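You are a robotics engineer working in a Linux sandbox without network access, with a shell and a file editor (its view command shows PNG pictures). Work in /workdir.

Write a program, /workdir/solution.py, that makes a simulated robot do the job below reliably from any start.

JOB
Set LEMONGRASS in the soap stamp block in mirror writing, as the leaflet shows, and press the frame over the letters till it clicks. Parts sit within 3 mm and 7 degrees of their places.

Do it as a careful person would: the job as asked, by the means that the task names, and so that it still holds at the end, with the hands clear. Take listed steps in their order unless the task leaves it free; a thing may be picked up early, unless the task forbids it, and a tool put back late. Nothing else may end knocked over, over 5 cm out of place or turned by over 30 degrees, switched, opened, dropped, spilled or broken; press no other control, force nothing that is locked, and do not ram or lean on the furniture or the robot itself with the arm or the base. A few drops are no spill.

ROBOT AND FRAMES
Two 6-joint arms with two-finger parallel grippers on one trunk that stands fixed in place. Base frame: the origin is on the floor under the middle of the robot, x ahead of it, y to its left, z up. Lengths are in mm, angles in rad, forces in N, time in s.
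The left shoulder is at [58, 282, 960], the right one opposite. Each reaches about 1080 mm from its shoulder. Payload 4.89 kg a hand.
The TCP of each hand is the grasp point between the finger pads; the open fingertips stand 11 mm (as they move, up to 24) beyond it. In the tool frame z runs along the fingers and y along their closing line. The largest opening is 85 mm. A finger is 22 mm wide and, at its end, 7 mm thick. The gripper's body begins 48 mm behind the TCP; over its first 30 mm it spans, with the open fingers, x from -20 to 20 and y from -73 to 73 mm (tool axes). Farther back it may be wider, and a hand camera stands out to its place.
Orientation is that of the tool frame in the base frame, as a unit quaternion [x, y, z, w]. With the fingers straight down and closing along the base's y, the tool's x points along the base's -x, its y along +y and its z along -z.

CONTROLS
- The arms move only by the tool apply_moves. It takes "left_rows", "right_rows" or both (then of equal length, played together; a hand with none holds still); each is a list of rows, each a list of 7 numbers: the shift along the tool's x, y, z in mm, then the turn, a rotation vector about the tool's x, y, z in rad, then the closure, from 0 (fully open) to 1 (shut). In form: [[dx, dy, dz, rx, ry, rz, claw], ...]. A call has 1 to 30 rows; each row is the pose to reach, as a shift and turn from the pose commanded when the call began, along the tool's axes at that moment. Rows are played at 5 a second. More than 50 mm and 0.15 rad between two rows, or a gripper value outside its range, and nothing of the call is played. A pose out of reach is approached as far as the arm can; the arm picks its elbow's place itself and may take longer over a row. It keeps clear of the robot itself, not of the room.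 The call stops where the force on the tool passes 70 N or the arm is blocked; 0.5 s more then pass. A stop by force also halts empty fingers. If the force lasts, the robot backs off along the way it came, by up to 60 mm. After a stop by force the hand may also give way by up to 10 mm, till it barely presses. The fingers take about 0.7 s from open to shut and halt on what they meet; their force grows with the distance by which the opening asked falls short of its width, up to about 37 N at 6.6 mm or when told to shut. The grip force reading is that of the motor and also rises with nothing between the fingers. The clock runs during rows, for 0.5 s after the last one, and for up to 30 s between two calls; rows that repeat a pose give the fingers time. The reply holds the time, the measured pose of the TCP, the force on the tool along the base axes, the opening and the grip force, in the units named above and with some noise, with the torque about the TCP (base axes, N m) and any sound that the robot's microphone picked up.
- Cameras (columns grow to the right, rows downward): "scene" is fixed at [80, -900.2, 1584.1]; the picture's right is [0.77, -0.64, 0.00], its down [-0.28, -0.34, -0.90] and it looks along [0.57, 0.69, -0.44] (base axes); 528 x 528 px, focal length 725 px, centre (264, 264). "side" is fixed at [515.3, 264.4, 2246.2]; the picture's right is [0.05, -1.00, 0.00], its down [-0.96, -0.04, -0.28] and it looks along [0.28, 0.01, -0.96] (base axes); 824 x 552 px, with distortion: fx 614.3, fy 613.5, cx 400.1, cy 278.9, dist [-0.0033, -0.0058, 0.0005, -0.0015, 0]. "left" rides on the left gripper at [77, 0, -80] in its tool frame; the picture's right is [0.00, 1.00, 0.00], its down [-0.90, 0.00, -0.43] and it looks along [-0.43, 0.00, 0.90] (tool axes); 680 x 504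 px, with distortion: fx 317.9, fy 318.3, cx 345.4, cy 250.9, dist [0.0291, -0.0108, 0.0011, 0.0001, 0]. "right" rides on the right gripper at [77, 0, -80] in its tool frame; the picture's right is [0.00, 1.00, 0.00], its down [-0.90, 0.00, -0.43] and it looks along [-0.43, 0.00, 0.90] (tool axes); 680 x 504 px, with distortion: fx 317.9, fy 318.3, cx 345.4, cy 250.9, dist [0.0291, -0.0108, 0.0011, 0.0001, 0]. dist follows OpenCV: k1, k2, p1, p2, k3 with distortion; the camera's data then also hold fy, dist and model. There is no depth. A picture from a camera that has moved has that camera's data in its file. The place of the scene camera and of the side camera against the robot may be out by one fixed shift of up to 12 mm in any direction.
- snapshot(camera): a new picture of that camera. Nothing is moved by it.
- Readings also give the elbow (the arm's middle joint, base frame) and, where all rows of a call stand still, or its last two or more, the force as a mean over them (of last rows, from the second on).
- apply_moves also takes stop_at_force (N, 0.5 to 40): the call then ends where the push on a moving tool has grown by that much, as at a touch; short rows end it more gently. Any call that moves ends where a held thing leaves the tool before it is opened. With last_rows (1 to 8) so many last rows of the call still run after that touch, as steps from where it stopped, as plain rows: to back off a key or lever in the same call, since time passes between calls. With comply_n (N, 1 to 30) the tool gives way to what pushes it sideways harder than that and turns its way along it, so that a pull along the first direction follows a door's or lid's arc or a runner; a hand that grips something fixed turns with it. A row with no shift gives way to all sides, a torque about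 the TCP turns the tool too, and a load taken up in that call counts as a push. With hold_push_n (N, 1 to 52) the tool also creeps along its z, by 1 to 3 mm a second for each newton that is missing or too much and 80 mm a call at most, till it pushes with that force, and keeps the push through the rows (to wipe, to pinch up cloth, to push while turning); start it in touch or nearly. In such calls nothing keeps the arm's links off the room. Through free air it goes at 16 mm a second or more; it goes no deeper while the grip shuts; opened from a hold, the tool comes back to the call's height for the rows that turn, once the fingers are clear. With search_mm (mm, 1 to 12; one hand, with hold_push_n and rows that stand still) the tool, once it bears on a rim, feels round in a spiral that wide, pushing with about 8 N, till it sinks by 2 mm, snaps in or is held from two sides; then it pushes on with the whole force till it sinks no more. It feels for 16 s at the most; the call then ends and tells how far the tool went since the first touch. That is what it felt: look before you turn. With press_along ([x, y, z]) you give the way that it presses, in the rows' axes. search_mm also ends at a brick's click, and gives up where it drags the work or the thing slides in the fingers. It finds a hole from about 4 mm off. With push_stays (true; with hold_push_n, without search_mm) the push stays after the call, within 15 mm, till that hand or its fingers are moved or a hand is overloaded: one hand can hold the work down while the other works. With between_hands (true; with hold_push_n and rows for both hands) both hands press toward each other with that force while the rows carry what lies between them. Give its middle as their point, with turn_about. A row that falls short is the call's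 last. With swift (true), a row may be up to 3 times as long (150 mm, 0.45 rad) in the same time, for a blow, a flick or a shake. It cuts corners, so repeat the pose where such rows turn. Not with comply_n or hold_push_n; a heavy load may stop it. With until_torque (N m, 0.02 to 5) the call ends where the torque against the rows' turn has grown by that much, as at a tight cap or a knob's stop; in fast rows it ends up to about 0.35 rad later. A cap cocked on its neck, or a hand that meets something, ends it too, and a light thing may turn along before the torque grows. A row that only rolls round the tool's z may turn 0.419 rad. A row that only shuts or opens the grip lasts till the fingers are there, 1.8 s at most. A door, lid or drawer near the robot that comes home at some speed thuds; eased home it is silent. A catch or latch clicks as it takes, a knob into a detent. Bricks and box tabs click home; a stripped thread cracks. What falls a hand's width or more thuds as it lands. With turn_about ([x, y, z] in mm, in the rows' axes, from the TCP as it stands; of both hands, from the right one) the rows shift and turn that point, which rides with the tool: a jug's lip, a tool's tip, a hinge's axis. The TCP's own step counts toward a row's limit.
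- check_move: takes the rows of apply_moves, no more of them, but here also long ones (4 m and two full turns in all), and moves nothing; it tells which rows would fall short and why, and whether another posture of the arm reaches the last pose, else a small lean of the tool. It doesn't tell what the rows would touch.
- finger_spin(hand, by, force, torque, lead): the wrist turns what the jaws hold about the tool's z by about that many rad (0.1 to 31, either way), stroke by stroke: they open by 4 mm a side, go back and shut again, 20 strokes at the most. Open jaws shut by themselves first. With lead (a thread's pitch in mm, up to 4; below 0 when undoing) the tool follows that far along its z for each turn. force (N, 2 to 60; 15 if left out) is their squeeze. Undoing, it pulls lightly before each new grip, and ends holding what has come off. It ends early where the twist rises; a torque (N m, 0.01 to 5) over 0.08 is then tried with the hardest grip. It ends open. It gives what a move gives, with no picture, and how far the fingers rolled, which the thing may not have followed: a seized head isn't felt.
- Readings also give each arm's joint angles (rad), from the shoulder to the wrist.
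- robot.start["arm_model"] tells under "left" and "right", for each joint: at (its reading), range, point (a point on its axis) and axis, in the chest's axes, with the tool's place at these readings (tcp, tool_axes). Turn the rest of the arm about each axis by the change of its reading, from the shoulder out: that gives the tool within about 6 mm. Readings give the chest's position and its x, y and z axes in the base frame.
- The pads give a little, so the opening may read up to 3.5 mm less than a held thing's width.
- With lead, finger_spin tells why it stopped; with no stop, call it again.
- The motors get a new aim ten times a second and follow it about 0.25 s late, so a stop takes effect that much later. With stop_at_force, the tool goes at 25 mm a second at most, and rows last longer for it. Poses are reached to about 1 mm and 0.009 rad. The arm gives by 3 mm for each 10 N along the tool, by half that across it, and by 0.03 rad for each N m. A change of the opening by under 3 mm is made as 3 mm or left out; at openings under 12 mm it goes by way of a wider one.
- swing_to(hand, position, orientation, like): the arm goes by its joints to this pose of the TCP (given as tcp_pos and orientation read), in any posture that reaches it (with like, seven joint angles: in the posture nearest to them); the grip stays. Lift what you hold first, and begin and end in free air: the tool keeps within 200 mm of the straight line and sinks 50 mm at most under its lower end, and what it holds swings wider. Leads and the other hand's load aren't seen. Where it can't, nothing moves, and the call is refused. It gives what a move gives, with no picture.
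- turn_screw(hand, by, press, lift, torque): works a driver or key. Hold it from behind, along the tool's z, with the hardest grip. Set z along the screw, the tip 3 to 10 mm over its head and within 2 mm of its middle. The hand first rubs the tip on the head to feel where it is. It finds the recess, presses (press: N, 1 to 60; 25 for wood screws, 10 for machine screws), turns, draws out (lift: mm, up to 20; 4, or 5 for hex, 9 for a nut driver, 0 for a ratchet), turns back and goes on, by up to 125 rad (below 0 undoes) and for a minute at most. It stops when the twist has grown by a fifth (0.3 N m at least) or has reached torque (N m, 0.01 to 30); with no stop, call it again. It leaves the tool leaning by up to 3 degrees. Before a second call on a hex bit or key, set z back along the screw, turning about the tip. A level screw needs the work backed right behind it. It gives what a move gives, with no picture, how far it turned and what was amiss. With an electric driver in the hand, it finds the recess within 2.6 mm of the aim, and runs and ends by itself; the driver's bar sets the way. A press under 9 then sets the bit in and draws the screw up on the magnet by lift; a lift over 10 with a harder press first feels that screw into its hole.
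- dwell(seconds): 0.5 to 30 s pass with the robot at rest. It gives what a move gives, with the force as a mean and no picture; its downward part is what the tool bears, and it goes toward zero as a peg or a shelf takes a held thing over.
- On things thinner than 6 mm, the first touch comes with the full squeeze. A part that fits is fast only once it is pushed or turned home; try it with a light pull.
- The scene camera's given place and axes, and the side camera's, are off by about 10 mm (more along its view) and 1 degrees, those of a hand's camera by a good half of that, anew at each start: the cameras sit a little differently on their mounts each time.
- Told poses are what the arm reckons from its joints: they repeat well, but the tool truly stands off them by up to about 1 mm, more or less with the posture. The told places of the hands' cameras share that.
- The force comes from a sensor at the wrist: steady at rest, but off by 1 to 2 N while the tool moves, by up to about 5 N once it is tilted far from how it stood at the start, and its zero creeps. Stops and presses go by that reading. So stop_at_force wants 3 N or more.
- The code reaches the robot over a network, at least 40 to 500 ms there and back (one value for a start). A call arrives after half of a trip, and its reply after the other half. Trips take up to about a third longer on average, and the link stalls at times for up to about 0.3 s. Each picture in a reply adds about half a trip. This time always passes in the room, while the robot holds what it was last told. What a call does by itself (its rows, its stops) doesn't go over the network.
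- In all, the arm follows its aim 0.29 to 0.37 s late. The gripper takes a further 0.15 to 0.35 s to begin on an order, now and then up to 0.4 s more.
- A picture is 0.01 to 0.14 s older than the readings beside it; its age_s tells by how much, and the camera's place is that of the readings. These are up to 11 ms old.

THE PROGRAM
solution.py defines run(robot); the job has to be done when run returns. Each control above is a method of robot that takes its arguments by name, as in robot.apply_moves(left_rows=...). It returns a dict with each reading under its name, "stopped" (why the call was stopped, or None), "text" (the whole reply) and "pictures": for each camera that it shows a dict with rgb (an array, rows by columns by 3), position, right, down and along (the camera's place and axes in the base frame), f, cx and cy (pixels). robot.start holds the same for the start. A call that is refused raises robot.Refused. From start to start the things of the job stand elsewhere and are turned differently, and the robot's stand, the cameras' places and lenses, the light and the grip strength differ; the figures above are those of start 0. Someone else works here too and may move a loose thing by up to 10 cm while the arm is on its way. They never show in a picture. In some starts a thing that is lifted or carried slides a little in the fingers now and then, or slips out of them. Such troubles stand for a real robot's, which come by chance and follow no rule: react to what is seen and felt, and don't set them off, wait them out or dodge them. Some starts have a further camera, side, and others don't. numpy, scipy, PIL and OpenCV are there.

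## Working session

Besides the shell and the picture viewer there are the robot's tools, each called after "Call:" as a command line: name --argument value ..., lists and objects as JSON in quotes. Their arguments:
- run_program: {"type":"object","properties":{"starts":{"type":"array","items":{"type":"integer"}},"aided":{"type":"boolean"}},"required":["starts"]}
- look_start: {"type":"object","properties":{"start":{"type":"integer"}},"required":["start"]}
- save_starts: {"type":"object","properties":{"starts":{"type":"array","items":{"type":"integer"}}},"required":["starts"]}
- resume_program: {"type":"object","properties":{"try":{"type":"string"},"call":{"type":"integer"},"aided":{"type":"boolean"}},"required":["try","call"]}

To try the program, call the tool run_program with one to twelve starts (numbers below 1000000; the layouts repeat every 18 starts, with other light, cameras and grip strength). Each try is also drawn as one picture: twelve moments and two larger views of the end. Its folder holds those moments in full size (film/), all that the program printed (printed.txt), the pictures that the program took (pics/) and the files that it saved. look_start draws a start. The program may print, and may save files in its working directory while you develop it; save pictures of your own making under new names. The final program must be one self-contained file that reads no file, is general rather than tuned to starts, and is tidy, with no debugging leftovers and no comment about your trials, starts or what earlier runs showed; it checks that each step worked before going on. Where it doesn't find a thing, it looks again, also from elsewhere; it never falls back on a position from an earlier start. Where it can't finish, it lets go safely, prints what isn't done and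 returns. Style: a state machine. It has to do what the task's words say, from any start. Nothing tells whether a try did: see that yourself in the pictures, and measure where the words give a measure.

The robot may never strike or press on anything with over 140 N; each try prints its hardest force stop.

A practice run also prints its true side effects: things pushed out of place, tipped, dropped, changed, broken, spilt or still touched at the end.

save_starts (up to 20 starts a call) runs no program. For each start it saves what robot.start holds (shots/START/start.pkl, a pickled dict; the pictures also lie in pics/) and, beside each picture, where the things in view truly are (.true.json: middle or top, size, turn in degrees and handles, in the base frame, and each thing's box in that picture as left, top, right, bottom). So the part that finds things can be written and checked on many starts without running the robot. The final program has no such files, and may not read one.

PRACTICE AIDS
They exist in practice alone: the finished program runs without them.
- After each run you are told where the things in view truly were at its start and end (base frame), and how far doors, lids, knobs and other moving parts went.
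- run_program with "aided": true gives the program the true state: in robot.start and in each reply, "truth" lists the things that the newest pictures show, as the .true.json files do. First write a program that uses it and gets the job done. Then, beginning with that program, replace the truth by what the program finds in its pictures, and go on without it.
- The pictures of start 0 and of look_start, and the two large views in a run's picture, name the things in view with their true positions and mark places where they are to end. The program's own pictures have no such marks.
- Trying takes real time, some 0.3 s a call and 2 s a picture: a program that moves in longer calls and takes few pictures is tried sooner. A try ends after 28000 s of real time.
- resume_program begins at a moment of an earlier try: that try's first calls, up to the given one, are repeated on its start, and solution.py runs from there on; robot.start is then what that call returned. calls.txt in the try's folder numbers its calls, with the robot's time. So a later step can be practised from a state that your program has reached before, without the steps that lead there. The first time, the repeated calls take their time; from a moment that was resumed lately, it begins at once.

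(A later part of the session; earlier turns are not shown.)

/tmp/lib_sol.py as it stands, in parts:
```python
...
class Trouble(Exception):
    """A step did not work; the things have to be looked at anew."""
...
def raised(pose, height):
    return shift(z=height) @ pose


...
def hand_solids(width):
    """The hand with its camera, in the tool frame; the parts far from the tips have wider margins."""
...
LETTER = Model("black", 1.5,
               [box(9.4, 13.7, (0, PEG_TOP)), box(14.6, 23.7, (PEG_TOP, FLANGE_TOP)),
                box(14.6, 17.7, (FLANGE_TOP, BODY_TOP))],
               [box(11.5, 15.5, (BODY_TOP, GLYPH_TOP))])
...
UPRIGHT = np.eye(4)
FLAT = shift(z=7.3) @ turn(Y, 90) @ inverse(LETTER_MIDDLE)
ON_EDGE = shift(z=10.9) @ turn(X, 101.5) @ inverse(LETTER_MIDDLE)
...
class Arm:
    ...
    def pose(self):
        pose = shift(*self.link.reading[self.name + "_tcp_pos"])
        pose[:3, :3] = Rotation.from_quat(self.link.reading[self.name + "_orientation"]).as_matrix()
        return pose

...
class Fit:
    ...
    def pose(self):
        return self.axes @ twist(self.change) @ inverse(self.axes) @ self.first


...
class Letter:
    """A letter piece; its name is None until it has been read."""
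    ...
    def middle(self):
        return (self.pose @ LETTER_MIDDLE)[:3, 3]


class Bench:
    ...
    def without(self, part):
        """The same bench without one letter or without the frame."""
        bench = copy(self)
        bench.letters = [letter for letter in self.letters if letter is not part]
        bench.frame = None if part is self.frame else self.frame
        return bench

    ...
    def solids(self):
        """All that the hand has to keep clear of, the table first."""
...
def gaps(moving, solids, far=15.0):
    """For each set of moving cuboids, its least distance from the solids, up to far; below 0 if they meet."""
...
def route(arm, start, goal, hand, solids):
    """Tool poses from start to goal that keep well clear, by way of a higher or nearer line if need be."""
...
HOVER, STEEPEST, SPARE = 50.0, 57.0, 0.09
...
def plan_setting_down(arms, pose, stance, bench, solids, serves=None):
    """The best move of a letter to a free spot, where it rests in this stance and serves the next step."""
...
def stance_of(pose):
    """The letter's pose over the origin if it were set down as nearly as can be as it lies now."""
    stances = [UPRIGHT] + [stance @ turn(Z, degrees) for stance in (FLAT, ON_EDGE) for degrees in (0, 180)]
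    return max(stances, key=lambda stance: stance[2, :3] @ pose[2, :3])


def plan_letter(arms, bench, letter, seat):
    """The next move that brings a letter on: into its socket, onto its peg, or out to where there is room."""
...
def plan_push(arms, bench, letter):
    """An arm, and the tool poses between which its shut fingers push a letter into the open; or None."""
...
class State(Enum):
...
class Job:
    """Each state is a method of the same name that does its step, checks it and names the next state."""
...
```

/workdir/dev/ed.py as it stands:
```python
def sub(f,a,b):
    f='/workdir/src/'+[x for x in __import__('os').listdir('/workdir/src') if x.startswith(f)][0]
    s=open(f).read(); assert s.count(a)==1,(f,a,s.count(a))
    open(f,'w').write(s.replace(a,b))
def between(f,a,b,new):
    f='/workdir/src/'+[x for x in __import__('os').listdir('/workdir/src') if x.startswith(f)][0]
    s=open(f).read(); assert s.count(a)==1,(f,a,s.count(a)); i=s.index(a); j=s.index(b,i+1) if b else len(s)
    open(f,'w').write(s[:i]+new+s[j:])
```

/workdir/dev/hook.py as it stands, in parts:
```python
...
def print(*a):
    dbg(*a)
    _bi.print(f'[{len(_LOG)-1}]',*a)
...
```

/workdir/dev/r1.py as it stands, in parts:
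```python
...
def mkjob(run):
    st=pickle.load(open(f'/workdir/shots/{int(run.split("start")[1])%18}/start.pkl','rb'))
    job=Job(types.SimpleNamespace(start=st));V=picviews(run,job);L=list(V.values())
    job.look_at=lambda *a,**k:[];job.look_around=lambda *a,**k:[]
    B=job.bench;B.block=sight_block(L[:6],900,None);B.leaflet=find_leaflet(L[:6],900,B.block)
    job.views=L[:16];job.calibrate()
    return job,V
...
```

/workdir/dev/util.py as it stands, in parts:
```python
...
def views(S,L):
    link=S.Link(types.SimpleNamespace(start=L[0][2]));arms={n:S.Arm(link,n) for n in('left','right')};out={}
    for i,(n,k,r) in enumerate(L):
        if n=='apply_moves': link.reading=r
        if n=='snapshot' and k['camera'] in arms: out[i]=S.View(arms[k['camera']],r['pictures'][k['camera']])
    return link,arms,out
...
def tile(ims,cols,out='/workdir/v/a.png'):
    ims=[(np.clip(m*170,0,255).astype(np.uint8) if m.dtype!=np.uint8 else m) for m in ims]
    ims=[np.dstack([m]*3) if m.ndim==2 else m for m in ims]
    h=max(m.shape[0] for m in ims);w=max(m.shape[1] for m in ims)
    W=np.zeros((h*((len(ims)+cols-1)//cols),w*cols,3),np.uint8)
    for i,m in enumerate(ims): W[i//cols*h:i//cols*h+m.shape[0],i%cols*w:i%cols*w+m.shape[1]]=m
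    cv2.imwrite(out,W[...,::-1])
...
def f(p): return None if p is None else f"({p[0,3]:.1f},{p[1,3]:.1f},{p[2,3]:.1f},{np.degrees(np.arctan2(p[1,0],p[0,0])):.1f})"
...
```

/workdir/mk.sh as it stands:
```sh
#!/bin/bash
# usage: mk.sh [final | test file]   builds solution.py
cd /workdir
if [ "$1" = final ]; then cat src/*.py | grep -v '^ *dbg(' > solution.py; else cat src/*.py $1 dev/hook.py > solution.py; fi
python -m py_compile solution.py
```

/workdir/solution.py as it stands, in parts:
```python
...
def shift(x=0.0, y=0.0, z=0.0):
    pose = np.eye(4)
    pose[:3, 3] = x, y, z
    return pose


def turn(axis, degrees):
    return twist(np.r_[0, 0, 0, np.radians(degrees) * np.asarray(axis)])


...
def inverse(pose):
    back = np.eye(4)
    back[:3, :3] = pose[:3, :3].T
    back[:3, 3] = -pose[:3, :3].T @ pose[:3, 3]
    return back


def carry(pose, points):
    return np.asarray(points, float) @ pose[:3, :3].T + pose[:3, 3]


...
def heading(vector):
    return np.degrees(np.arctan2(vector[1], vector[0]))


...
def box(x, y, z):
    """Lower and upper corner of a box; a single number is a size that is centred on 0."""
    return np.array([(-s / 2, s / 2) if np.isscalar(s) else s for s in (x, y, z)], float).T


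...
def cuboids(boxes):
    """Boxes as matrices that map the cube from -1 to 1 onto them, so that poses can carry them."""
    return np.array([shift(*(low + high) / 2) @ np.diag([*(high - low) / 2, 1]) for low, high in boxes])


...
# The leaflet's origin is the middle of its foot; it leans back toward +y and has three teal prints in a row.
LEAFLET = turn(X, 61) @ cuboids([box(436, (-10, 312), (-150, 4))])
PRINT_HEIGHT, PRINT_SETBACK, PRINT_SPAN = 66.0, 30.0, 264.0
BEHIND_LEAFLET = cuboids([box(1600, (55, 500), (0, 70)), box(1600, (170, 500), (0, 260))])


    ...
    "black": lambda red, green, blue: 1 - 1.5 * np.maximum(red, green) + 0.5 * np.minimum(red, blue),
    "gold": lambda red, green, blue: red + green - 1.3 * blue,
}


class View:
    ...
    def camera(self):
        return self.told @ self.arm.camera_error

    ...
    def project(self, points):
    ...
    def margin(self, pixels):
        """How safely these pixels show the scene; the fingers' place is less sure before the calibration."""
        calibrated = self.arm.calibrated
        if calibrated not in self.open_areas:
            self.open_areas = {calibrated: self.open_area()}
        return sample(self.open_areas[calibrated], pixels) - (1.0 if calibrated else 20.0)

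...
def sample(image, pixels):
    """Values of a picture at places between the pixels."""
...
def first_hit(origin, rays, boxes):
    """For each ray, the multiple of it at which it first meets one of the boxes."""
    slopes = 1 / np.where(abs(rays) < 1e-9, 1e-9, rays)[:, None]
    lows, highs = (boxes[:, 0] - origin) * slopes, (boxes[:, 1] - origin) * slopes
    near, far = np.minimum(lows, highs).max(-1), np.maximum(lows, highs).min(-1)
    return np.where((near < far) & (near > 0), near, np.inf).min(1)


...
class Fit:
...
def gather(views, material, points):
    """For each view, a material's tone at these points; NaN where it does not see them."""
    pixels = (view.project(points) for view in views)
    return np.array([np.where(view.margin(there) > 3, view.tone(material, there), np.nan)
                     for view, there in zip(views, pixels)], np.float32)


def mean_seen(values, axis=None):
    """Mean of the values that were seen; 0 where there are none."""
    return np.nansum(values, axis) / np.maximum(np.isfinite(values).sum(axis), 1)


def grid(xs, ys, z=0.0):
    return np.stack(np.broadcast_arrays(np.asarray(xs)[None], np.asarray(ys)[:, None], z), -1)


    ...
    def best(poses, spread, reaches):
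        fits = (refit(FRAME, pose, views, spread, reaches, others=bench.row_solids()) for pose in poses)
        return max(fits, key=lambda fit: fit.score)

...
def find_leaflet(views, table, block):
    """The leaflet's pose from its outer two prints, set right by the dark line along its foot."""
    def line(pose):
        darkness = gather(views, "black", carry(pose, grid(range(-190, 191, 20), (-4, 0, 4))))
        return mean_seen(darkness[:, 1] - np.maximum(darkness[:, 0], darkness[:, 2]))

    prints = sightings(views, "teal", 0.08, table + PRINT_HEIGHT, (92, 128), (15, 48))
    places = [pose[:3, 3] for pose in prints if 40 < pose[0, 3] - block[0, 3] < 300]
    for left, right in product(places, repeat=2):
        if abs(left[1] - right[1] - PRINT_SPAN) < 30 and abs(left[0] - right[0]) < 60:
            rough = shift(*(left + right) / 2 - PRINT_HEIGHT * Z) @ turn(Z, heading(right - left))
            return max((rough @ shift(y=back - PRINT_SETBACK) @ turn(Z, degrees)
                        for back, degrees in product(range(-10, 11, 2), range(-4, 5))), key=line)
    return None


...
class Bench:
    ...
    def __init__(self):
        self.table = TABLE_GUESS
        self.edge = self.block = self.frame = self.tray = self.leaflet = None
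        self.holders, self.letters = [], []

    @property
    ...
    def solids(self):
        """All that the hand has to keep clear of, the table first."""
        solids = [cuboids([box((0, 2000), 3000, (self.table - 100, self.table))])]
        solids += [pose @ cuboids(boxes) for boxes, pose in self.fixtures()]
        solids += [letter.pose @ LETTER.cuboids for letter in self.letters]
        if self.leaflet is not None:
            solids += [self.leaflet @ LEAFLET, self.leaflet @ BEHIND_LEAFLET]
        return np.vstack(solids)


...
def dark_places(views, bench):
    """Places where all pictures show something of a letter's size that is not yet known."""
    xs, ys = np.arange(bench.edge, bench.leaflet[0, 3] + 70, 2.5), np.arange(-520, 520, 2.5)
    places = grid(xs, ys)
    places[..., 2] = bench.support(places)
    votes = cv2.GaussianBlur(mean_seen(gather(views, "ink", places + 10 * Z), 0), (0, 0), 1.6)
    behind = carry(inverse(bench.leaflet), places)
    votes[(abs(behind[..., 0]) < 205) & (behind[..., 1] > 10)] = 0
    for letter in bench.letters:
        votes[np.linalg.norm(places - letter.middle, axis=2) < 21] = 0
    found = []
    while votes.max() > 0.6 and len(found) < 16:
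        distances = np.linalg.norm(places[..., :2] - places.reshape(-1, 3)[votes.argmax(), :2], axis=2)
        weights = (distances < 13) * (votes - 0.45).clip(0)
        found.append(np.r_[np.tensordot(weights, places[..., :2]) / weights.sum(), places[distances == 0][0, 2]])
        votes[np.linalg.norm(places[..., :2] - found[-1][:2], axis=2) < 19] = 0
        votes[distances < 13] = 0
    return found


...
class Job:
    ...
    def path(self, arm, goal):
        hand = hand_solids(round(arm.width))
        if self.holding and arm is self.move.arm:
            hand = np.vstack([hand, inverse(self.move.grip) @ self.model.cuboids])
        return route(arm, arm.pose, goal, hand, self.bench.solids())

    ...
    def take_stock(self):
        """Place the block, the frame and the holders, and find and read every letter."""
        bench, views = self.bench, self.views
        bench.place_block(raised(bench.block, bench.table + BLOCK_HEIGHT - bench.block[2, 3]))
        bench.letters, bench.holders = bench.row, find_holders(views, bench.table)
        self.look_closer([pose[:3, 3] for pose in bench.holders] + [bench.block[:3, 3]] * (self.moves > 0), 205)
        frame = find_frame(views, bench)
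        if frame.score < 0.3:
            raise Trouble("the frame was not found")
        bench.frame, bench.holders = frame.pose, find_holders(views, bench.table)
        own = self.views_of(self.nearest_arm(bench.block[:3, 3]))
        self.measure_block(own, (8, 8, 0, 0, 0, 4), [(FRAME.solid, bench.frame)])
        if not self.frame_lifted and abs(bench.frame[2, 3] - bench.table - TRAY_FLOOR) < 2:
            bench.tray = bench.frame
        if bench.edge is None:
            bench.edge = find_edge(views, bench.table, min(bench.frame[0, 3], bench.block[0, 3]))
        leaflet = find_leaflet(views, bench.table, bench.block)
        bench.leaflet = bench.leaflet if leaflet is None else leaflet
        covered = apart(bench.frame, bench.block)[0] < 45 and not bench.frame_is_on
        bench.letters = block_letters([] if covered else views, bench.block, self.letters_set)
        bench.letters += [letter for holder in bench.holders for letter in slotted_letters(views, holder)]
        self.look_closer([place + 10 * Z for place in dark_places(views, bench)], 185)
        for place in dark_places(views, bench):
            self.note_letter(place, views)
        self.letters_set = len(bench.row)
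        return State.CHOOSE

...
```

View /workdir/v/a.png

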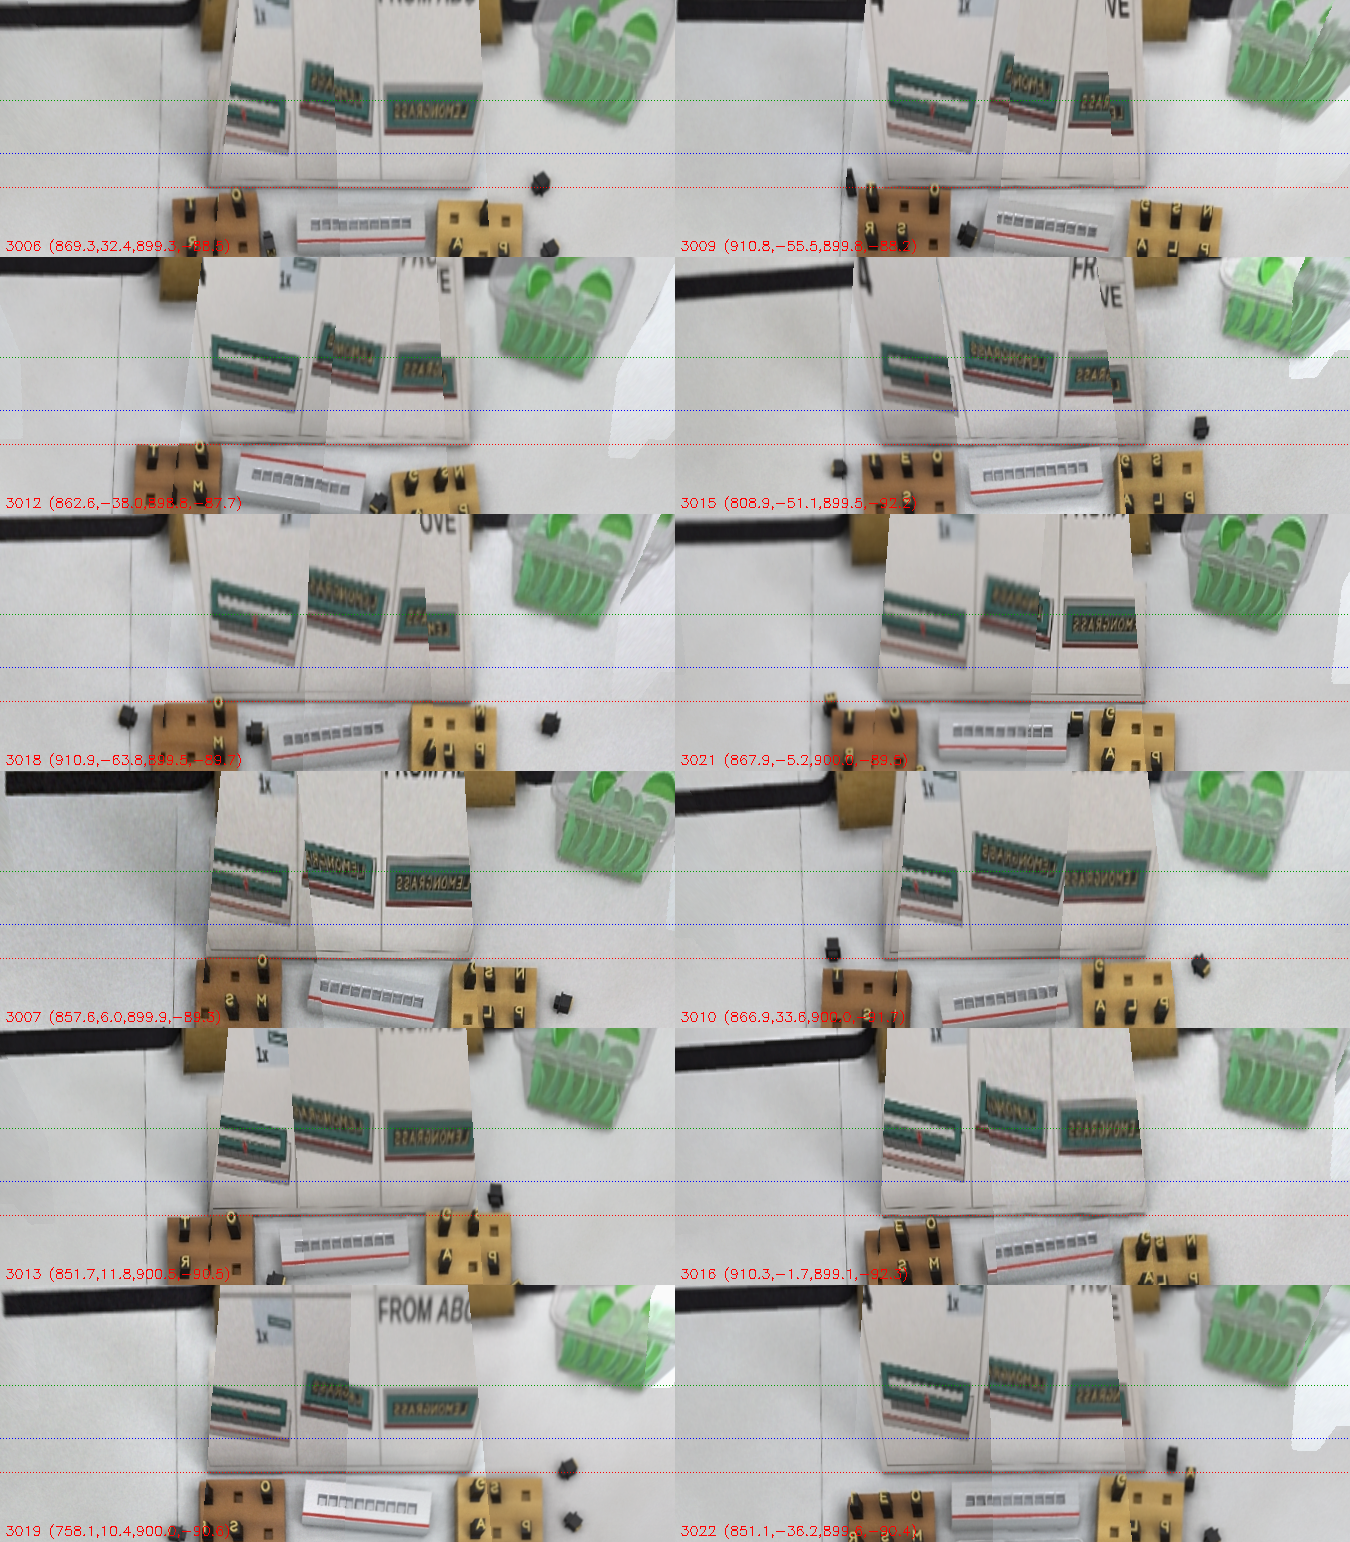

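```bash
cd /workdir && cp solution.py solution_12of12.py && cp -r src src_12of12 && cd dev && cat ed.py && python - <<'E'
from ed import *
sub('b','''LEAFLET = turn(X, 61) @ cuboids([box(436, (-10, 312), (-150, 4))])
PRINT_HEIGHT, PRINT_SETBACK, PRINT_SPAN = 66.0, 30.0, 264.0
BEHIND_LEAFLET = cuboids([box(1600, (55, 500), (0, 70)), box(1600, (170, 500), (0, 260))])
''','''LEAFLET_SLOPE, LEAFLET_BOX = turn(X, 61), box(436, (-10, 312), (-150, 4))
PRINT_HEIGHT, PRINT_SETBACK, PRINT_SPAN = 66.0, 30.0, 264.0

# The room behind the leaflet in which other things may stand, in the leaflet's frame.
LOW_CLUTTER, TALL_CLUTTER = box(1600, (55, 500), (0, 70)), box(1600, (170, 500), (0, 260))
''')
sub('d','''    "gold": lambda red, green, blue: red + green - 1.3 * blue,
''','''    "gold": lambda red, green, blue: red + green - 1.3 * blue,
    "not table": lambda red, green, blue: np.ptp([red, green, blue], axis=0) + (0.6 - green).clip(0),
''')
sub('e','''def mean_seen(''','''def gather_past(leaflet, views, material, points):
    """The same, with NaN also where the leaflet hides a point."""
    values, back = gather(views, material, points), inverse(leaflet @ LEAFLET_SLOPE)
    local = carry(back, points)
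    for view, seen in zip(views, values):
        eye, there = carry(back, view.camera[:3, 3]), np.isfinite(seen)
        seen[there] = np.where(first_hit(eye, local[there] - eye, LEAFLET_BOX[None]) < 1, np.nan, seen[there])
    return values


def mean_seen(''')
sub('e','''    for left, right in product(places, repeat=2):
        if abs(left[1] - right[1] - PRINT_SPAN) < 30 and abs(left[0] - right[0]) < 60:
            rough = shift(*(left + right) / 2 - PRINT_HEIGHT * Z) @ turn(Z, heading(right - left))
            return max((rough @ shift(y=back - PRINT_SETBACK) @ turn(Z, degrees)
                        for back, degrees in product(range(-10, 11, 2), range(-4, 5))), key=line)
    return None
''','''    roughs = [shift(*(left + right) / 2 - PRINT_HEIGHT * Z) @ turn(Z, heading(right - left))
              for left, right in product(places, repeat=2)
              if abs(left[1] - right[1] - PRINT_SPAN) < 30 and abs(left[0] - right[0]) < 60]
    poses = [rough @ shift(y=back - PRINT_SETBACK) @ turn(Z, degrees)
             for rough, back, degrees in product(roughs, range(-10, 11, 2), range(-4, 5))]
    return max(poses, key=line, default=None)


def find_clutter(views, bench):
    """Boxes for the room behind the leaflet, less the strips in which the table is seen to be bare."""
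    margin, (_, nearest, _), (_, farthest, height) = 25, *LOW_CLUTTER
    xs, ys = np.arange(-780, 781, 20.0), np.arange(nearest, TALL_CLUTTER[0, 1] + margin, 5.0)
    places = carry(bench.leaflet, grid(xs, ys))
    bare = (gather_past(bench.leaflet, views, "not table", places) < 0.12).any(0)
    bare[:, abs(xs) < LEAFLET_BOX[1, 0] + margin] = True
    for letter in bench.letters:
        bare |= np.linalg.norm(places - letter.middle, axis=2) < 26
    bare[-1] = False
    fronts = (ys[bare.argmin(0)] - margin).clip(nearest)
    return [box((x - margin, x + margin), (front, farthest), (0, height)) for x, front in zip(xs, fronts)]
''')
sub('e','''        self.holders, self.letters = [], []
''','''        self.holders, self.letters, self.clutter = [], [], [LOW_CLUTTER]
''')
sub('e','''            solids += [self.leaflet @ LEAFLET, self.leaflet @ BEHIND_LEAFLET]
''','''            solids += [self.leaflet @ LEAFLET_SLOPE @ cuboids([LEAFLET_BOX]),
                       self.leaflet @ cuboids([*self.clutter, TALL_CLUTTER])]
''')
sub('f','bench.leaflet[0, 3] + 70, 2.5','bench.leaflet[0, 3] + 145, 2.5')
sub('f','''    votes = cv2.GaussianBlur(mean_seen(gather(views, "ink", places + 10 * Z), 0), (0, 0), 1.6)
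''','''    votes = cv2.GaussianBlur(mean_seen(gather_past(bench.leaflet, views, "ink", places + 10 * Z), 0), (0, 0), 1.6)
''')
sub('h','''        self.letters_set = len(bench.row)
        dbg("letters:"''','''        bench.clutter, self.letters_set = find_clutter(views, bench), len(bench.row)
        dbg("letters:"''')
E
cat > r5.py <<'E'
from r1 import *
import time
ims=[]
for r in sys.argv[1:]:
    run=os.path.basename(r);job,V=mkjob(run);B=job.bench
    n=int(os.environ.get('N',100))
    job.views=[v for i,v in V.items() if i<=n and v.tool[2,3]>1000];t=time.time();job.take_stock();W=job.views[:6];lf=B.leaflet
    print(run,f(lf),len(B.letters),''.join(l.name or '?' for l in B.letters),round(time.time()-t,1),[p.round() for p in dark_places(job.views,B)],flush=True)
    pts=carry(lf,grid(np.arange(-640,640,2.),np.arange(250,-60,-2.)))
    col=np.zeros(pts.shape,np.float32);best=np.full(pts.shape[:2],1e9)
    for v in W:
        px=v.project(pts);ok=v.margin(px)>3
        d=np.linalg.norm(pts-v.camera[:3,3],axis=2);use=ok&(d<best)
        col[use]=(sample(v.rgb,px)/v.white)[use];best[use]=d[use]
    im=(col.clip(0,1.25)*200).astype(np.uint8);im[125,::3]=(255,0,0)
    m=np.zeros(im.shape[:2],np.uint8)
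    for lo,hi in B.clutter: cv2.rectangle(m,(int((lo[0]+640)/2),0),(int((hi[0]+640)/2),int((250-lo[1])/2)),1,-1)
    im[cv2.morphologyEx(m,cv2.MORPH_GRADIENT,np.ones((2,2)))>0]=(0,0,255)
    cv2.putText(im,run[-4:],(5,150),0,0.45,(255,0,0),1);ims.append(im)
tile(ims,2)
E
python r5.py /workdir/runs/02[23]_*
```

```text
def sub(f,a,b):
    f='/workdir/src/'+[x for x in __import__('os').listdir('/workdir/src') if x.startswith(f)][0]
    s=open(f).read(); assert s.count(a)==1,(f,a,s.count(a))
    open(f,'w').write(s.replace(a,b))
def between(f,a,b,new):
    f='/workdir/src/'+[x for x in __import__('os').listdir('/workdir/src') if x.startswith(f)][0]
    s=open(f).read(); assert s.count(a)==1,(f,a,s.count(a)); i=s.index(a); j=s.index(b,i+1) if b else len(s)
    open(f,'w').write(s[:i]+new+s[j:])
022_start3006 (867.4,33.6,899.3,-88.6) 12 ASPRTSEO???? 7.7 []
022_start3009 (909.7,-54.2,899.8,-87.6) 12 RTSOAGLSPN?? 6.0 []
022_start3012 (860.5,-38.5,898.8,-88.5) 12 AGSPNTSEMO?? 5.7 []
022_start3015 (807.7,-50.1,899.5,-91.6) 12 TSEOAGLSP??? 6.6 []
022_start3018 (909.6,-68.2,899.5,-89.4) 12 TMOALPN????? 8.5 []
022_start3021 (866.6,-5.3,900.0,-90.2) 12 RTOAGP???ESL 9.3 [array([ 818., -119.,  900.])]
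023_start3007 (856.0,7.2,899.9,-89.5) 12 TSMOGLSPN??? 7.4 []
023_start3010 (867.0,33.3,900.0,-91.7) 12 TSMOAGLP???? 7.7 []
023_start3013 (851.8,11.8,900.5,-89.5) 12 AGSPRTEO???L 7.4 []
023_start3016 (908.5,0.1,899.1,-91.4) 12 TSEMOAGLSPNR 5.3 []
023_start3019 (758.2,10.6,900.0,-90.6) 12 AGSPRTSO???? 7.6 []
023_start3022 (851.0,-37.2,899.6,-90.3) 12 GLPRTSEMO??A 6.6 []
```

View /workdir/v/a.png

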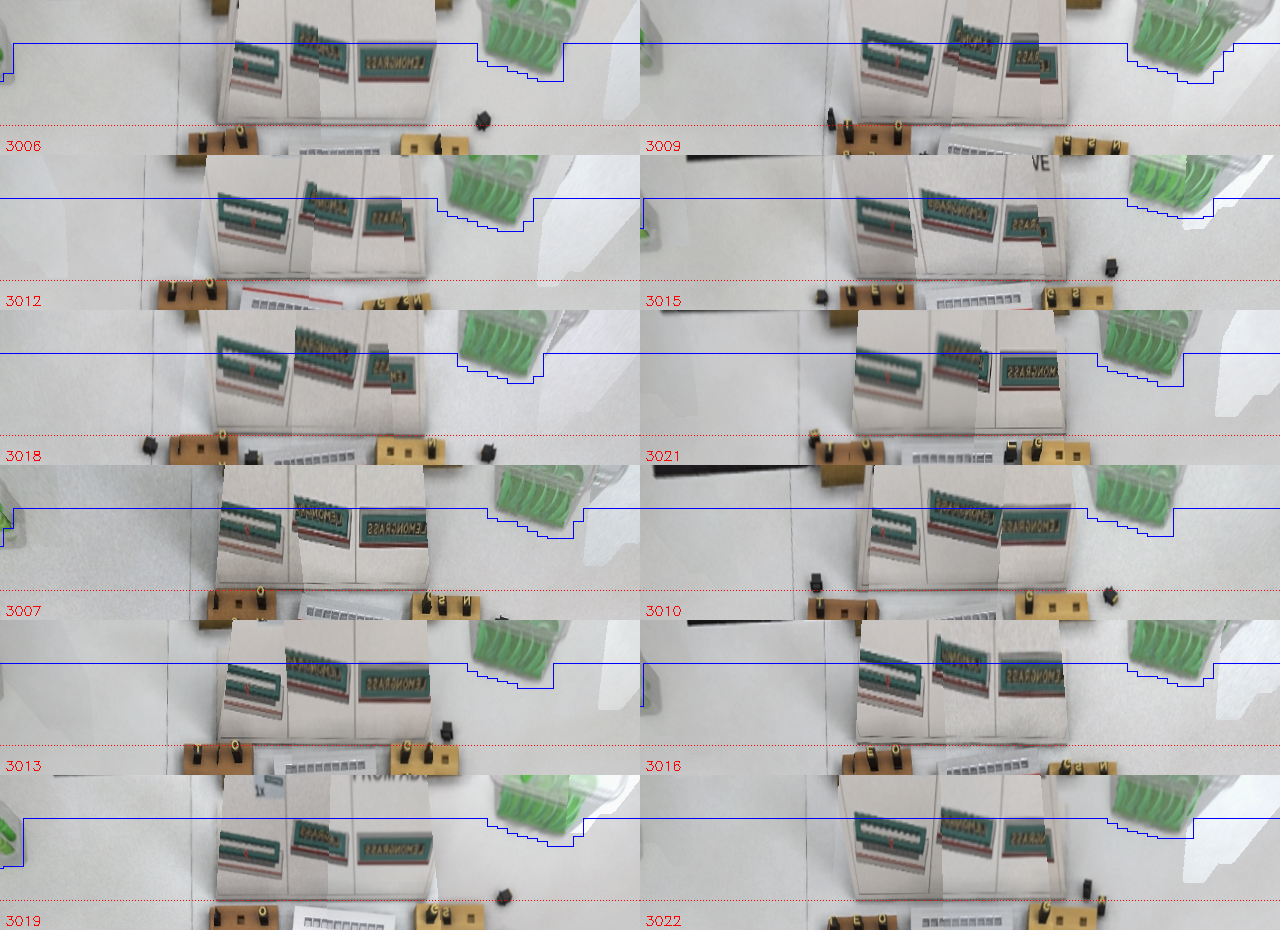

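```bash
cd /workdir/dev && python - <<'E'
from ed import *
between('e','def find_clutter','def find_edge','''def find_clutter(views, bench):
    """Boxes for the room behind the leaflet, less the strips in which the table is seen to be bare."""
    (_, nearest, _), (_, farthest, height) = LOW_CLUTTER
    xs, ys = np.arange(-780, 781, 20.0), np.arange(nearest, 201, 5.0)
    places = carry(bench.leaflet, grid(xs, ys))
    bare = (gather_past(bench.leaflet, views, "not table", places) < 0.12).any(0)
    bare[:, abs(xs) < LEAFLET_BOX[1, 0] + 25] = True
    for letter in bench.letters:
        bare |= np.linalg.norm(places - letter.middle, axis=2) < 26
    bare[-1] = False
    fronts = (ys[bare.argmin(0)] - 30).clip(nearest)
    return [box((x - 45, x + 45), (front, farthest), (0, height))
            for x, front in zip(xs, fronts) if front < TALL_CLUTTER[0, 1]]


''')
E
nproc; cat > r6.py <<'E'
from r1 import *
import time
run=sys.argv[1];job,V=mkjob(run);B=job.bench
job.views=[v for i,v in V.items() if i<=100 and v.tool[2,3]>1000];job.take_stock();del V;job.views=[]
B.letters=[l for l in B.letters if l.in_holder];new=B.clutter
rng=np.random.default_rng(int(run[-4:]));out=[]
while len(out)<14:
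    x,y=rng.choice([-1,1])*rng.uniform(235,400),rng.uniform(30,125)
    k=rng.integers(3);p=carry(B.leaflet,[x,y,0]);pose=shift(*p[:2],B.table)@turn(Z,rng.uniform(0,360))@[UPRIGHT,FLAT,ON_EDGE][k]
    B.clutter=new
    if gaps(pose@LETTER.cuboids,B.solids()[1:])<0: continue
    l=Letter(pose);B.letters.append(l);res=[]
    for B.clutter in([LOW_CLUTTER],new):
        t=time.time();mv=plan_letter(job.arms,B,l,None);ok=bool(mv)
        if mv:
            way=route(mv.arm,mv.arm.rest,raised(pose@mv.grip,HOVER),hand_solids(round(mv.width+26)),B.solids());ok=2 if way else 1
        res.append(f'{int(ok)}' if mv else 'P' if plan_push(job.arms,B,l) else '-')
    B.letters.pop();out.append(f'({x:.0f},{y:.0f}|{p[0]:.0f}){"UFE"[k]}:{"".join(res)}')
print(run[-4:],*out)
E
for r in 022_start3006 022_start3009 022_start3015 023_start3010 023_start3016 023_start3019; do OMP_NUM_THREADS=1 python r6.py $r & [ $(jobs -r | wc -l) -ge 2 ] && wait -n; done; wait
```

```text
2
3009 (-281,102|1000)E:-- (-378,46|939)U:22 (378,51|977)U:-2 (324,34|957)U:22 (-360,32|926)U:22 (-362,102|996)E:-2 (-359,105|1000)F:-2 (302,40|963)E:22 (-339,63|958)U:-2 (-250,92|991)U:-2 (-329,120|1016)E:-2 (302,88|1010)E:-2 (-241,107|1006)E:-1 (251,55|976)F:--
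3006 (-284,93|953)U:-2 (305,84|959)U:-2 (329,93|969)F:-2 (-286,32|892)F:22 (372,81|957)F:-1 (262,113|987)E:-- (-312,110|969)U:-2 (286,102|976)U:-P (256,86|960)E:-2 (-297,113|972)E:-2 (-324,89|948)U:-2 (-318,62|922)E:-2 (370,62|939)E:-2 (-287,36|896)U:22
3010 (277,76|935)U:-2 (-273,48|923)F:-2 (393,36|891)E:22 (-391,54|933)F:-2 (326,86|944)F:-2 (-386,98|976)E:-2 (-350,55|932)F:-2 (294,74|932)E:-2 (-375,85|963)U:-2 (-237,99|973)E:-- (352,33|890)E:22 (254,104|963)F:-- (-348,116|993)E:-2 (258,99|959)E:--
3015 (277,120|921)U:-2 (374,36|834)F:12 (298,85|885)U:-2 (394,90|887)U:-2 (-240,112|926)U:-- (-245,48|862)E:-2 (319,103|902)E:-2 (357,65|863)F:-2 (357,61|859)U:-2 (296,60|860)F:-2 (-365,93|911)E:-2 (-347,94|911)E:-2 (297,70|869)F:-2 (-339,82|899)U:-2
3019 (366,78|832)F:-2 (333,77|831)F:-2 (398,67|821)U:-2 (-321,32|793)U:22 (283,79|834)U:-2 (-339,60|822)U:-2 (370,47|801)F:-2 (-290,51|812)E:-2 (-309,117|878)F:-2 (-389,96|859)F:-2 (-295,94|856)F:-2 (256,59|814)U:-2 (362,100|854)F:-2 (330,99|853)F:-2
3016 (305,81|982)E:-2 (242,36|939)E:-- (-396,56|974)F:-2 (381,85|984)U:-2 (-359,87|1004)E:-2 (389,51|950)U:-2 (-240,114|1028)U:-2 (-382,47|965)F:-2 (268,100|1002)U:-- (-297,61|977)F:-- (-280,57|973)E:-2 (-398,59|977)E:-2 (-278,98|1013)U:-- (246,94|997)F:-2
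```

```bash
cd /workdir && cat > dev/t_back.py <<'E'


# ---- development test: first carry letters to beside the leaflet, then start afresh
_choose, _free = Job.choose, free_spots
def _back_choose(self):
    global free_spots
    bench = self.bench
    self.placed = getattr(self, 'placed', 0)
    while self.placed < 2:
        side = (1, -1)[self.placed]; self.placed += 1
        rng = np.random.default_rng(int(bench.block[0, 3] * 10) + self.placed)
        letters = [l for l in bench.letters if l.name not in ('P', 'T') and l.middle[1] * side < 0
                   and carry(inverse(bench.leaflet), l.middle)[1] < 40]
        for letter in sorted(letters, key=lambda l: l.in_holder)[:3]:
            solids = bench.without(letter).solids()
            spots = carry(bench.leaflet, np.c_[side * rng.uniform(255, 380, 40), rng.uniform(70, 120, 40), np.zeros(40)])
            spots[:, 2] = bench.table
            spots = np.array([s for s in spots if gaps(shift(*s) @ LETTER.cuboids, solids[1:]) > 4])
            free_spots = lambda *a, **k: spots
            move = plan_setting_down(self.arms, letter.pose, stance_of(letter.pose), bench, solids)
            free_spots = _free
            if move:
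                print('TEST carries', letter.name, 'to', carry(inverse(bench.leaflet), move.goal[:3, 3]).round())
                self.letter, self.move = letter, move
                return State.PICK_LETTER
    if self.placed == 2:
        self.placed = 3
        raise Trouble('TEST starts afresh')
    return _choose(self)
Job.choose = _back_choose
E
./mk.sh dev/t_back.py
```

```text
(no output)
```

Call:
run_program --starts '[4002,4005,4007,4012]'

```text
start 4002: the program ran to its end; ended at 1132 s after 508 calls; force stops 0; side effects: none; picture: runs/024_start4002/film.png
truly, at the start (base frame, mm): soap stamp block middle [783.0, 18.0, 910.0], turned 83.0 degrees; letter l middle [764.0, -107.0, 907.0], turned -147.0 degrees; letter e middle [808.0, 215.0, 924.0], turned 90.0 degrees; letter m middle [752.0, 170.0, 924.0], turned -90.0 degrees; letter o middle [808.0, 170.0, 924.0], turned -90.0 degrees; letter n middle [795.0, -240.0, 924.0], turned -81.0 degrees; letter g middle [781.0, -152.0, 924.0], turned 99.0 degrees; letter r middle [697.0, 323.0, 911.0], turned 34.0 degrees; letter a middle [725.0, -161.0, 924.0], turned -81.0 degrees; letter s middle [752.0, 215.0, 924.0], turned -90.0 degrees; letter s middle [788.0, -196.0, 924.0], turned -81.0 degrees; stamp frame middle [660.0, 9.0, 910.0], turned -90.0 degrees; narrow white tray middle [660.0, 9.0, 903.0], turned -90.0 degrees; brown letter holder middle [780.0, 215.0, 909.0], turned -90.0 degrees; letter t middle [808.0, 260.0, 924.0], turned -90.0 degrees; letter p middle [740.0, -249.0, 924.0], turned -81.0 degrees
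truly, at the end (base frame, mm): soap stamp block middle [783.0, 17.0, 910.0], turned 83.0 degrees; letter l middle [791.0, 89.0, 926.0], turned 84.0 degrees; letter e middle [789.0, 73.0, 926.0], turned 84.0 degrees; letter m middle [787.0, 57.0, 926.0], turned 83.0 degrees; letter o middle [785.0, 41.0, 926.0], turned 83.0 degrees; letter n middle [783.0, 25.0, 926.0], turned 83.0 degrees; letter g middle [782.0, 9.0, 926.0], turned 83.0 degrees; letter r middle [780.0, -6.0, 926.0], turned 83.0 degrees; letter a middle [778.0, -23.0, 926.0], turned 83.0 degrees; letter s middle [775.0, -55.0, 926.0], turned 83.0 degrees; letter s middle [776.0, -39.0, 926.0], turned 83.0 degrees; stamp frame middle [783.0, 17.0, 927.0], turned -96.0 degrees
[66] TEST carries G to [275.  73.   0.]
[88] TEST carries None to [-354.   58.   14.]
[112] CHOOSE: TEST starts afresh
[508] Done: LEMONGRASS is set and the frame has clicked home.
cpu 47 pics 126

start 4005: the program ran to its end; ended at 1100 s after 518 calls; force stops 0; side effects: none; picture: runs/024_start4005/film.png
truly, at the start (base frame, mm): soap stamp block middle [749.0, -85.0, 910.0], turned -87.0 degrees; letter l middle [692.0, -281.0, 924.0], turned -90.0 degrees; letter e middle [758.0, 115.0, 924.0], turned 90.0 degrees; letter m middle [674.0, 225.0, 907.0], turned -132.0 degrees; letter o middle [758.0, 70.0, 924.0], turned -90.0 degrees; letter n middle [818.0, -352.0, 907.0], turned 43.0 degrees; letter g middle [748.0, -236.0, 924.0], turned 90.0 degrees; letter r middle [777.0, 228.0, 907.0], turned -109.0 degrees; letter a middle [692.0, -236.0, 924.0], turned -90.0 degrees; letter s middle [702.0, 115.0, 924.0], turned -90.0 degrees; letter s middle [748.0, -281.0, 924.0], turned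 -90.0 degrees; stamp frame middle [617.0, -29.0, 910.0], turned -90.0 degrees; letter p middle [692.0, -326.0, 924.0], turned -90.0 degrees; beige letter holder middle [720.0, -281.0, 909.0], turned -90.0 degrees; letter t middle [758.0, 160.0, 924.0], turned -90.0 degrees; brown letter holder middle [730.0, 115.0, 909.0], turned -90.0 degrees
truly, at the end (base frame, mm): soap stamp block middle [749.0, -85.0, 910.0], turned -87.0 degrees; letter l middle [753.0, -157.0, 926.0], turned -87.0 degrees; letter e middle [752.0, -141.0, 926.0], turned -87.0 degrees; letter m middle [751.0, -125.0, 926.0], turned -87.0 degrees; letter o middle [750.0, -109.0, 926.0], turned -87.0 degrees; letter n middle [749.0, -93.0, 926.0], turned 93.0 degrees; letter g middle [749.0, -77.0, 926.0], turned -87.0 degrees; letter r middle [748.0, -61.0, 926.0], turned -87.0 degrees; letter a middle [747.0, -45.0, 926.0], turned -87.0 degrees; letter s middle [746.0, -29.0, 926.0], turned -87.0 degrees; letter s middle [745.0, -13.0, 926.0], turned -87.0 degrees; stamp frame middle [749.0, -85.0, 927.0], turned -87.0 degrees; letter p middle [692.0, -326.0, 924.0], turned -90.0 degrees
[66] TEST carries None to [339.  77.   7.]
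[89] TEST carries None to [-319.   70.    7.]
[114] CHOOSE: TEST starts afresh
[518] Done: LEMONGRASS is set and the frame has clicked home.
cpu 41 pics 128

start 4007: the program ran to its end; ended at 1488 s after 653 calls; force stops 0; side effects: none; picture: runs/024_start4007/film.png
truly, at the start (base frame, mm): soap stamp block middle [850.0, 10.0, 910.0], turned -90.0 degrees; letter l middle [802.0, -195.0, 924.0], turned -90.0 degrees; letter e middle [797.0, 136.0, 914.0], turned -90.0 degrees; letter m middle [765.0, 137.0, 914.0], turned 74.0 degrees; letter o middle [728.0, 221.0, 907.0], turned 121.0 degrees; letter n middle [805.0, -91.0, 907.0], turned 37.0 degrees; letter g middle [858.0, -150.0, 924.0], turned 90.0 degrees; letter r middle [802.0, 260.0, 924.0], turned -90.0 degrees; letter a middle [814.0, -315.0, 907.0], turned -129.0 degrees; letter s middle [802.0, 215.0, 924.0], turned -90.0 degrees; letter s middle [855.0, -109.0, 911.0], turned 36.0 degrees; stamp frame middle [718.0, -12.0, 910.0], turned -91.0 degrees; narrow white tray middle [718.0, -12.0, 903.0], turned -91.0 degrees; brown letter holder middle [830.0, 215.0, 909.0], turned -90.0 degrees; letter t middle [858.0, 260.0, 924.0], turned -90.0 degrees
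truly, at the end (base frame, mm): soap stamp block middle [850.0, 11.0, 910.0], turned -90.0 degrees; letter l middle [850.0, -60.0, 926.0], turned -90.0 degrees; letter e middle [850.0, -45.0, 926.0], turned -90.0 degrees; letter m middle [850.0, -28.0, 926.0], turned -89.0 degrees; letter o middle [851.0, -12.0, 926.0], turned 90.0 degrees; letter n middle [850.0, 4.0, 926.0], turned -90.0 degrees; letter g middle [851.0, 20.0, 926.0], turned -91.0 degrees; letter r middle [850.0, 35.0, 926.0], turned -90.0 degrees; letter a middle [850.0, 51.0, 926.0], turned -90.0 degrees; letter s middle [850.0, 67.0, 926.0], turned -90.0 degrees; letter s middle [851.0, 84.0, 926.0], turned 90.0 degrees; stamp frame middle [850.0, 11.0, 927.0], turned -90.0 degrees
[73] TEST carries None to [374.  84.   7.]
[96] TEST carries None to [-371.   65.    7.]
[117] SET_DOWN: the letter is not where it was left
[182] CHOOSE: TEST starts afresh
[653] Done: LEMONGRASS is set and the frame has clicked home.
cpu 58 pics 170

start 4012: the program ran to its end; ended at 3337 s after 1747 calls; force stops 0; side effects: none; picture: runs/024_start4012/film.png
truly, at the start (base frame, mm): soap stamp block middle [788.0, -38.0, 910.0], turned -89.0 degrees; letter l middle [738.0, -236.0, 924.0], turned -93.0 degrees; letter e middle [775.0, 158.0, 924.0], turned 91.0 degrees; letter m middle [720.0, 112.0, 924.0], turned -89.0 degrees; letter o middle [776.0, 113.0, 924.0], turned -89.0 degrees; letter n middle [860.0, -292.0, 911.0], turned 79.0 degrees; letter g middle [797.0, -194.0, 924.0], turned 87.0 degrees; letter r middle [718.0, 202.0, 924.0], turned -89.0 degrees; letter a middle [824.0, -320.0, 914.0], turned -96.0 degrees; letter s middle [719.0, 157.0, 924.0],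 turned -89.0 degrees; letter s middle [739.0, -354.0, 907.0], turned 29.0 degrees; stamp frame middle [705.0, -44.0, 910.0], turned -89.0 degrees; letter p middle [736.0, -281.0, 924.0], turned -93.0 degrees; narrow white tray middle [705.0, -44.0, 903.0], turned -89.0 degrees; beige letter holder middle [766.0, -238.0, 909.0], turned -93.0 degrees
truly, at the end (base frame, mm): soap stamp block middle [788.0, -38.0, 910.0], turned -89.0 degrees; letter l middle [790.0, -110.0, 927.0], turned -89.0 degrees; letter e middle [789.0, -94.0, 927.0], turned -89.0 degrees; letter m middle [789.0, -78.0, 927.0], turned -89.0 degrees; letter o middle [789.0, -62.0, 927.0], turned -89.0 degrees; letter n middle [753.0, -412.0, 914.0], turned -100.0 degrees; letter g middle [797.0, -194.0, 924.0], turned 87.0 degrees; letter r middle [924.0, 312.0, 914.0], turned -80.0 degrees; letter a middle [824.0, -320.0, 914.0], turned -96.0 degrees; letter s middle [719.0, 157.0, 924.0], turned -89.0 degrees; letter s middle [756.0, -360.0, 914.0], turned 100.0 degrees; stamp frame middle [705.0, -44.0, 910.0], turned -89.0 degrees
[62] TEST carries None to [322.  57.   7.]
[84] TEST carries R to [-350.   72.    0.]
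[106] CHOOSE: TEST starts afresh
[316] SET_DOWN: the right arm did not get where it was sent: stopped in row 21 (right hand): the held thing left the tool; the commanded pose is now the measured one
[1743] Not done: 4 of 10 letters are set, and the frame is not pressed home.
cpu 171 pics 425
```

```bash
cd /workdir && sed -n '/^\[316\]/,$p' runs/024_start4012/debug.txt | grep -v "take\|in hand\|down\|block" | cut -c1-130 | head -50; grep -n -B8 -A8 "not where it was left" runs/024_start4007/debug.txt | cut -c1-150
```

```text
[316] SET_DOWN: the right arm did not get where it was sent: stopped in row 21 (right hand): the held thing left the tool; the com
[361] find frame <0.73 n1770 -1.9 -0.2 3.5 0.0 0.0 0.0> <0.73 n1772 -0.4 -0.1 -0.4 0.4 -20.5 -0.1>
[381] letters: L* E* M* O* T S G P ? R S A
[384] pick None right <0.84 n66 -0.6 -1.1 -0.0 0.0 -0.0 -0.3>
[402] stands None [0.7 -0.2 -5.0] 1.7
[405] pick None right <0.82 n66 -0.0 0.1 0.0 -0.0 -0.0 0.2>
[424] stands None [-0.2 0.6 -4.9] 1.6
[427] pick None right <0.81 n66 -0.3 0.1 0.0 -0.0 -0.0 0.2>
[446] stands None [-0.3 0.2 -5.2] 1.2
[449] pick None right <0.85 n66 0.5 -0.1 0.0 -0.0 -0.0 0.1>
[467] stands None [2.1 -0.3 -5.0] 1.5
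[470] pick None right <0.84 n66 0.2 -0.2 0.0 -0.0 -0.0 0.1>
[489] stands None [-0.2 0.1 -4.7] 2.0
[492] pick None right <0.81 n66 0.0 -0.1 0.0 -0.0 -0.0 0.2>
[511] stands None [-0.4 0.2 -4.4] 1.8
[514] pick None right <0.87 n66 -0.1 0.0 0.0 -0.0 -0.0 0.0>
[533] stands None [0.3 0.2 -4.8] 1.6
[536] pick None right <0.85 n66 0.0 0.1 0.0 -0.0 -0.0 0.1>
[555] stands None [0.1 0.3 -5.1] 1.5
[558] pick None right <0.85 n66 0.1 -0.0 0.0 -0.0 -0.0 0.0>
[577] stands None [-0.2 0.4 -5.0] 1.3
[580] pick None right <0.87 n66 0.2 0.1 0.0 -0.0 -0.0 0.2>
[599] stands None [-0.1 0.4 -5.5] 1.3
[602] pick None right <0.80 n66 0.2 -0.1 0.0 -0.0 -0.0 0.3>
[621] stands None [-0.4 0.3 -5.3] 1.1
[624] pick None right <0.85 n66 -0.2 0.2 0.0 -0.0 -0.0 -0.0>
[643] stands None [-0.4 0.3 -4.8] 1.6
[646] pick None right <0.85 n66 0.0 0.1 0.0 -0.0 -0.0 0.1>
[665] stands None [-0.0 0.1 -4.8] 1.2
[668] pick None right <0.87 n66 -0.1 0.1 0.0 -0.0 -0.0 -0.1>
[687] stands None [0.4 -0.7 -5.1] 1.2
[690] pick None right <0.86 n66 0.2 -0.0 0.0 0.0 -0.0 -0.1>
[709] stands None [0.1 -0.1 -5.3] 1.1
[712] pick None right <0.82 n66 0.2 -0.1 0.0 -0.0 -0.0 0.0>
[731] stands None [-0.2 0.2 -4.7] 1.6
[734] pick None right <0.85 n66 0.0 -0.1 0.0 -0.0 -0.0 0.0>
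[753] stands None [0.2 -0.2 -4.7] 1.7
[756] pick None right <0.88 n66 0.1 0.0 0.0 -0.0 -0.0 -0.1>
[775] stands None [-0.1 0.0 -5.0] 1.7
[778] pick None right <0.83 n66 0.1 -0.0 0.0 -0.0 -0.0 -0.1>
[797] stands None [-0.3 0.7 -5.4] 1.2
[800] pick None right <0.81 n66 0.1 0.0 0.0 -0.0 -0.0 0.3>
[819] stands None [-0.8 -0.2 -5.1] 1.2
[822] pick None right <0.86 n66 -0.2 -0.1 0.0 -0.0 -0.0 -0.5>
[841] stands None [-0.4 0.6 -4.6] 1.1
[844] pick None right <0.84 n66 -0.1 -0.1 0.0 0.0 -0.0 0.0>
[863] stands None [-0.2 0.5 -5.0] 1.6
[866] pick None right <0.86 n66 0.1 -0.2 0.0 -0.0 -0.0 0.0>
[885] stands None [-0.5 0.6 -4.7] 1.3
[888] pick None right <0.83 n66 -0.2 0.0 0.0 -0.0 -0.0 0.1>
11-[85] in hand <0.97 n55 -0.9 -0.2 -0.3 0.1 0.1 -0.1> <0.98 n53 -1.0 -0.2 -0.1 0.1 1.0 -0.1>
12-[87] down [0.4 -0.4 -0.2] [1.2, -0.4, -0.1] stopped in row 13 (right hand): the force on the tool changed by as much as was asked; the commanded po
13-[96] stands None [0.7 0.5 0.1] 90.0
14-[96] TEST carries None to [-371.0 65.0 7.0]
15-[101] pick None left <0.96 n86 -0.1 -0.0 0.0 -0.0 -0.0 -0.1>
16-[105] take 18.0 17.7 [-0.1 -0.1 0.1] [-1.0, -0.2, 0.1]
17-[109] in hand <0.99 n21 0.0 -0.1 0.0 0.0 0.2 0.0> <0.99 n22 -0.4 -0.1 0.3 0.0 0.5 0.0>
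18-[111] down [-0.2 0.4 -0.1] [-0.8, -0.3, 1.7] stopped in row 13 (left hand): the force on the tool changed by as much as was asked; the commanded po
19:[117] SET_DOWN: the letter is not where it was left
20-[156] find frame <0.80 n1765 -2.4 0.4 3.6 0.0 -0.0 0.3> <0.80 n1764 -2.4 0.3 3.6 0.7 21.8 0.3>
21-[156] block <0.83 n2442 0.0 -0.4 -0.0 -0.0 -0.0 0.0>
22-[182] letters: G L P R T S ? ? ? M E ?
23-[182] CHOOSE: TEST starts afresh
24-[219] find frame <0.78 n1648 0.3 -0.6 -0.2 0.0 -0.0 0.0> <0.78 n1648 0.3 -0.5 -0.2 0.6 21.7 0.1>
25-[219] block <0.93 n2304 -0.5 -0.4 0.0 -0.0 -0.0 0.0>
26-[247] letters: G L P R T S ? ? ? ? M E
27-[251] pick L right <0.94 n64 0.3 -0.1 0.1 0.0 -0.0 0.3>
```

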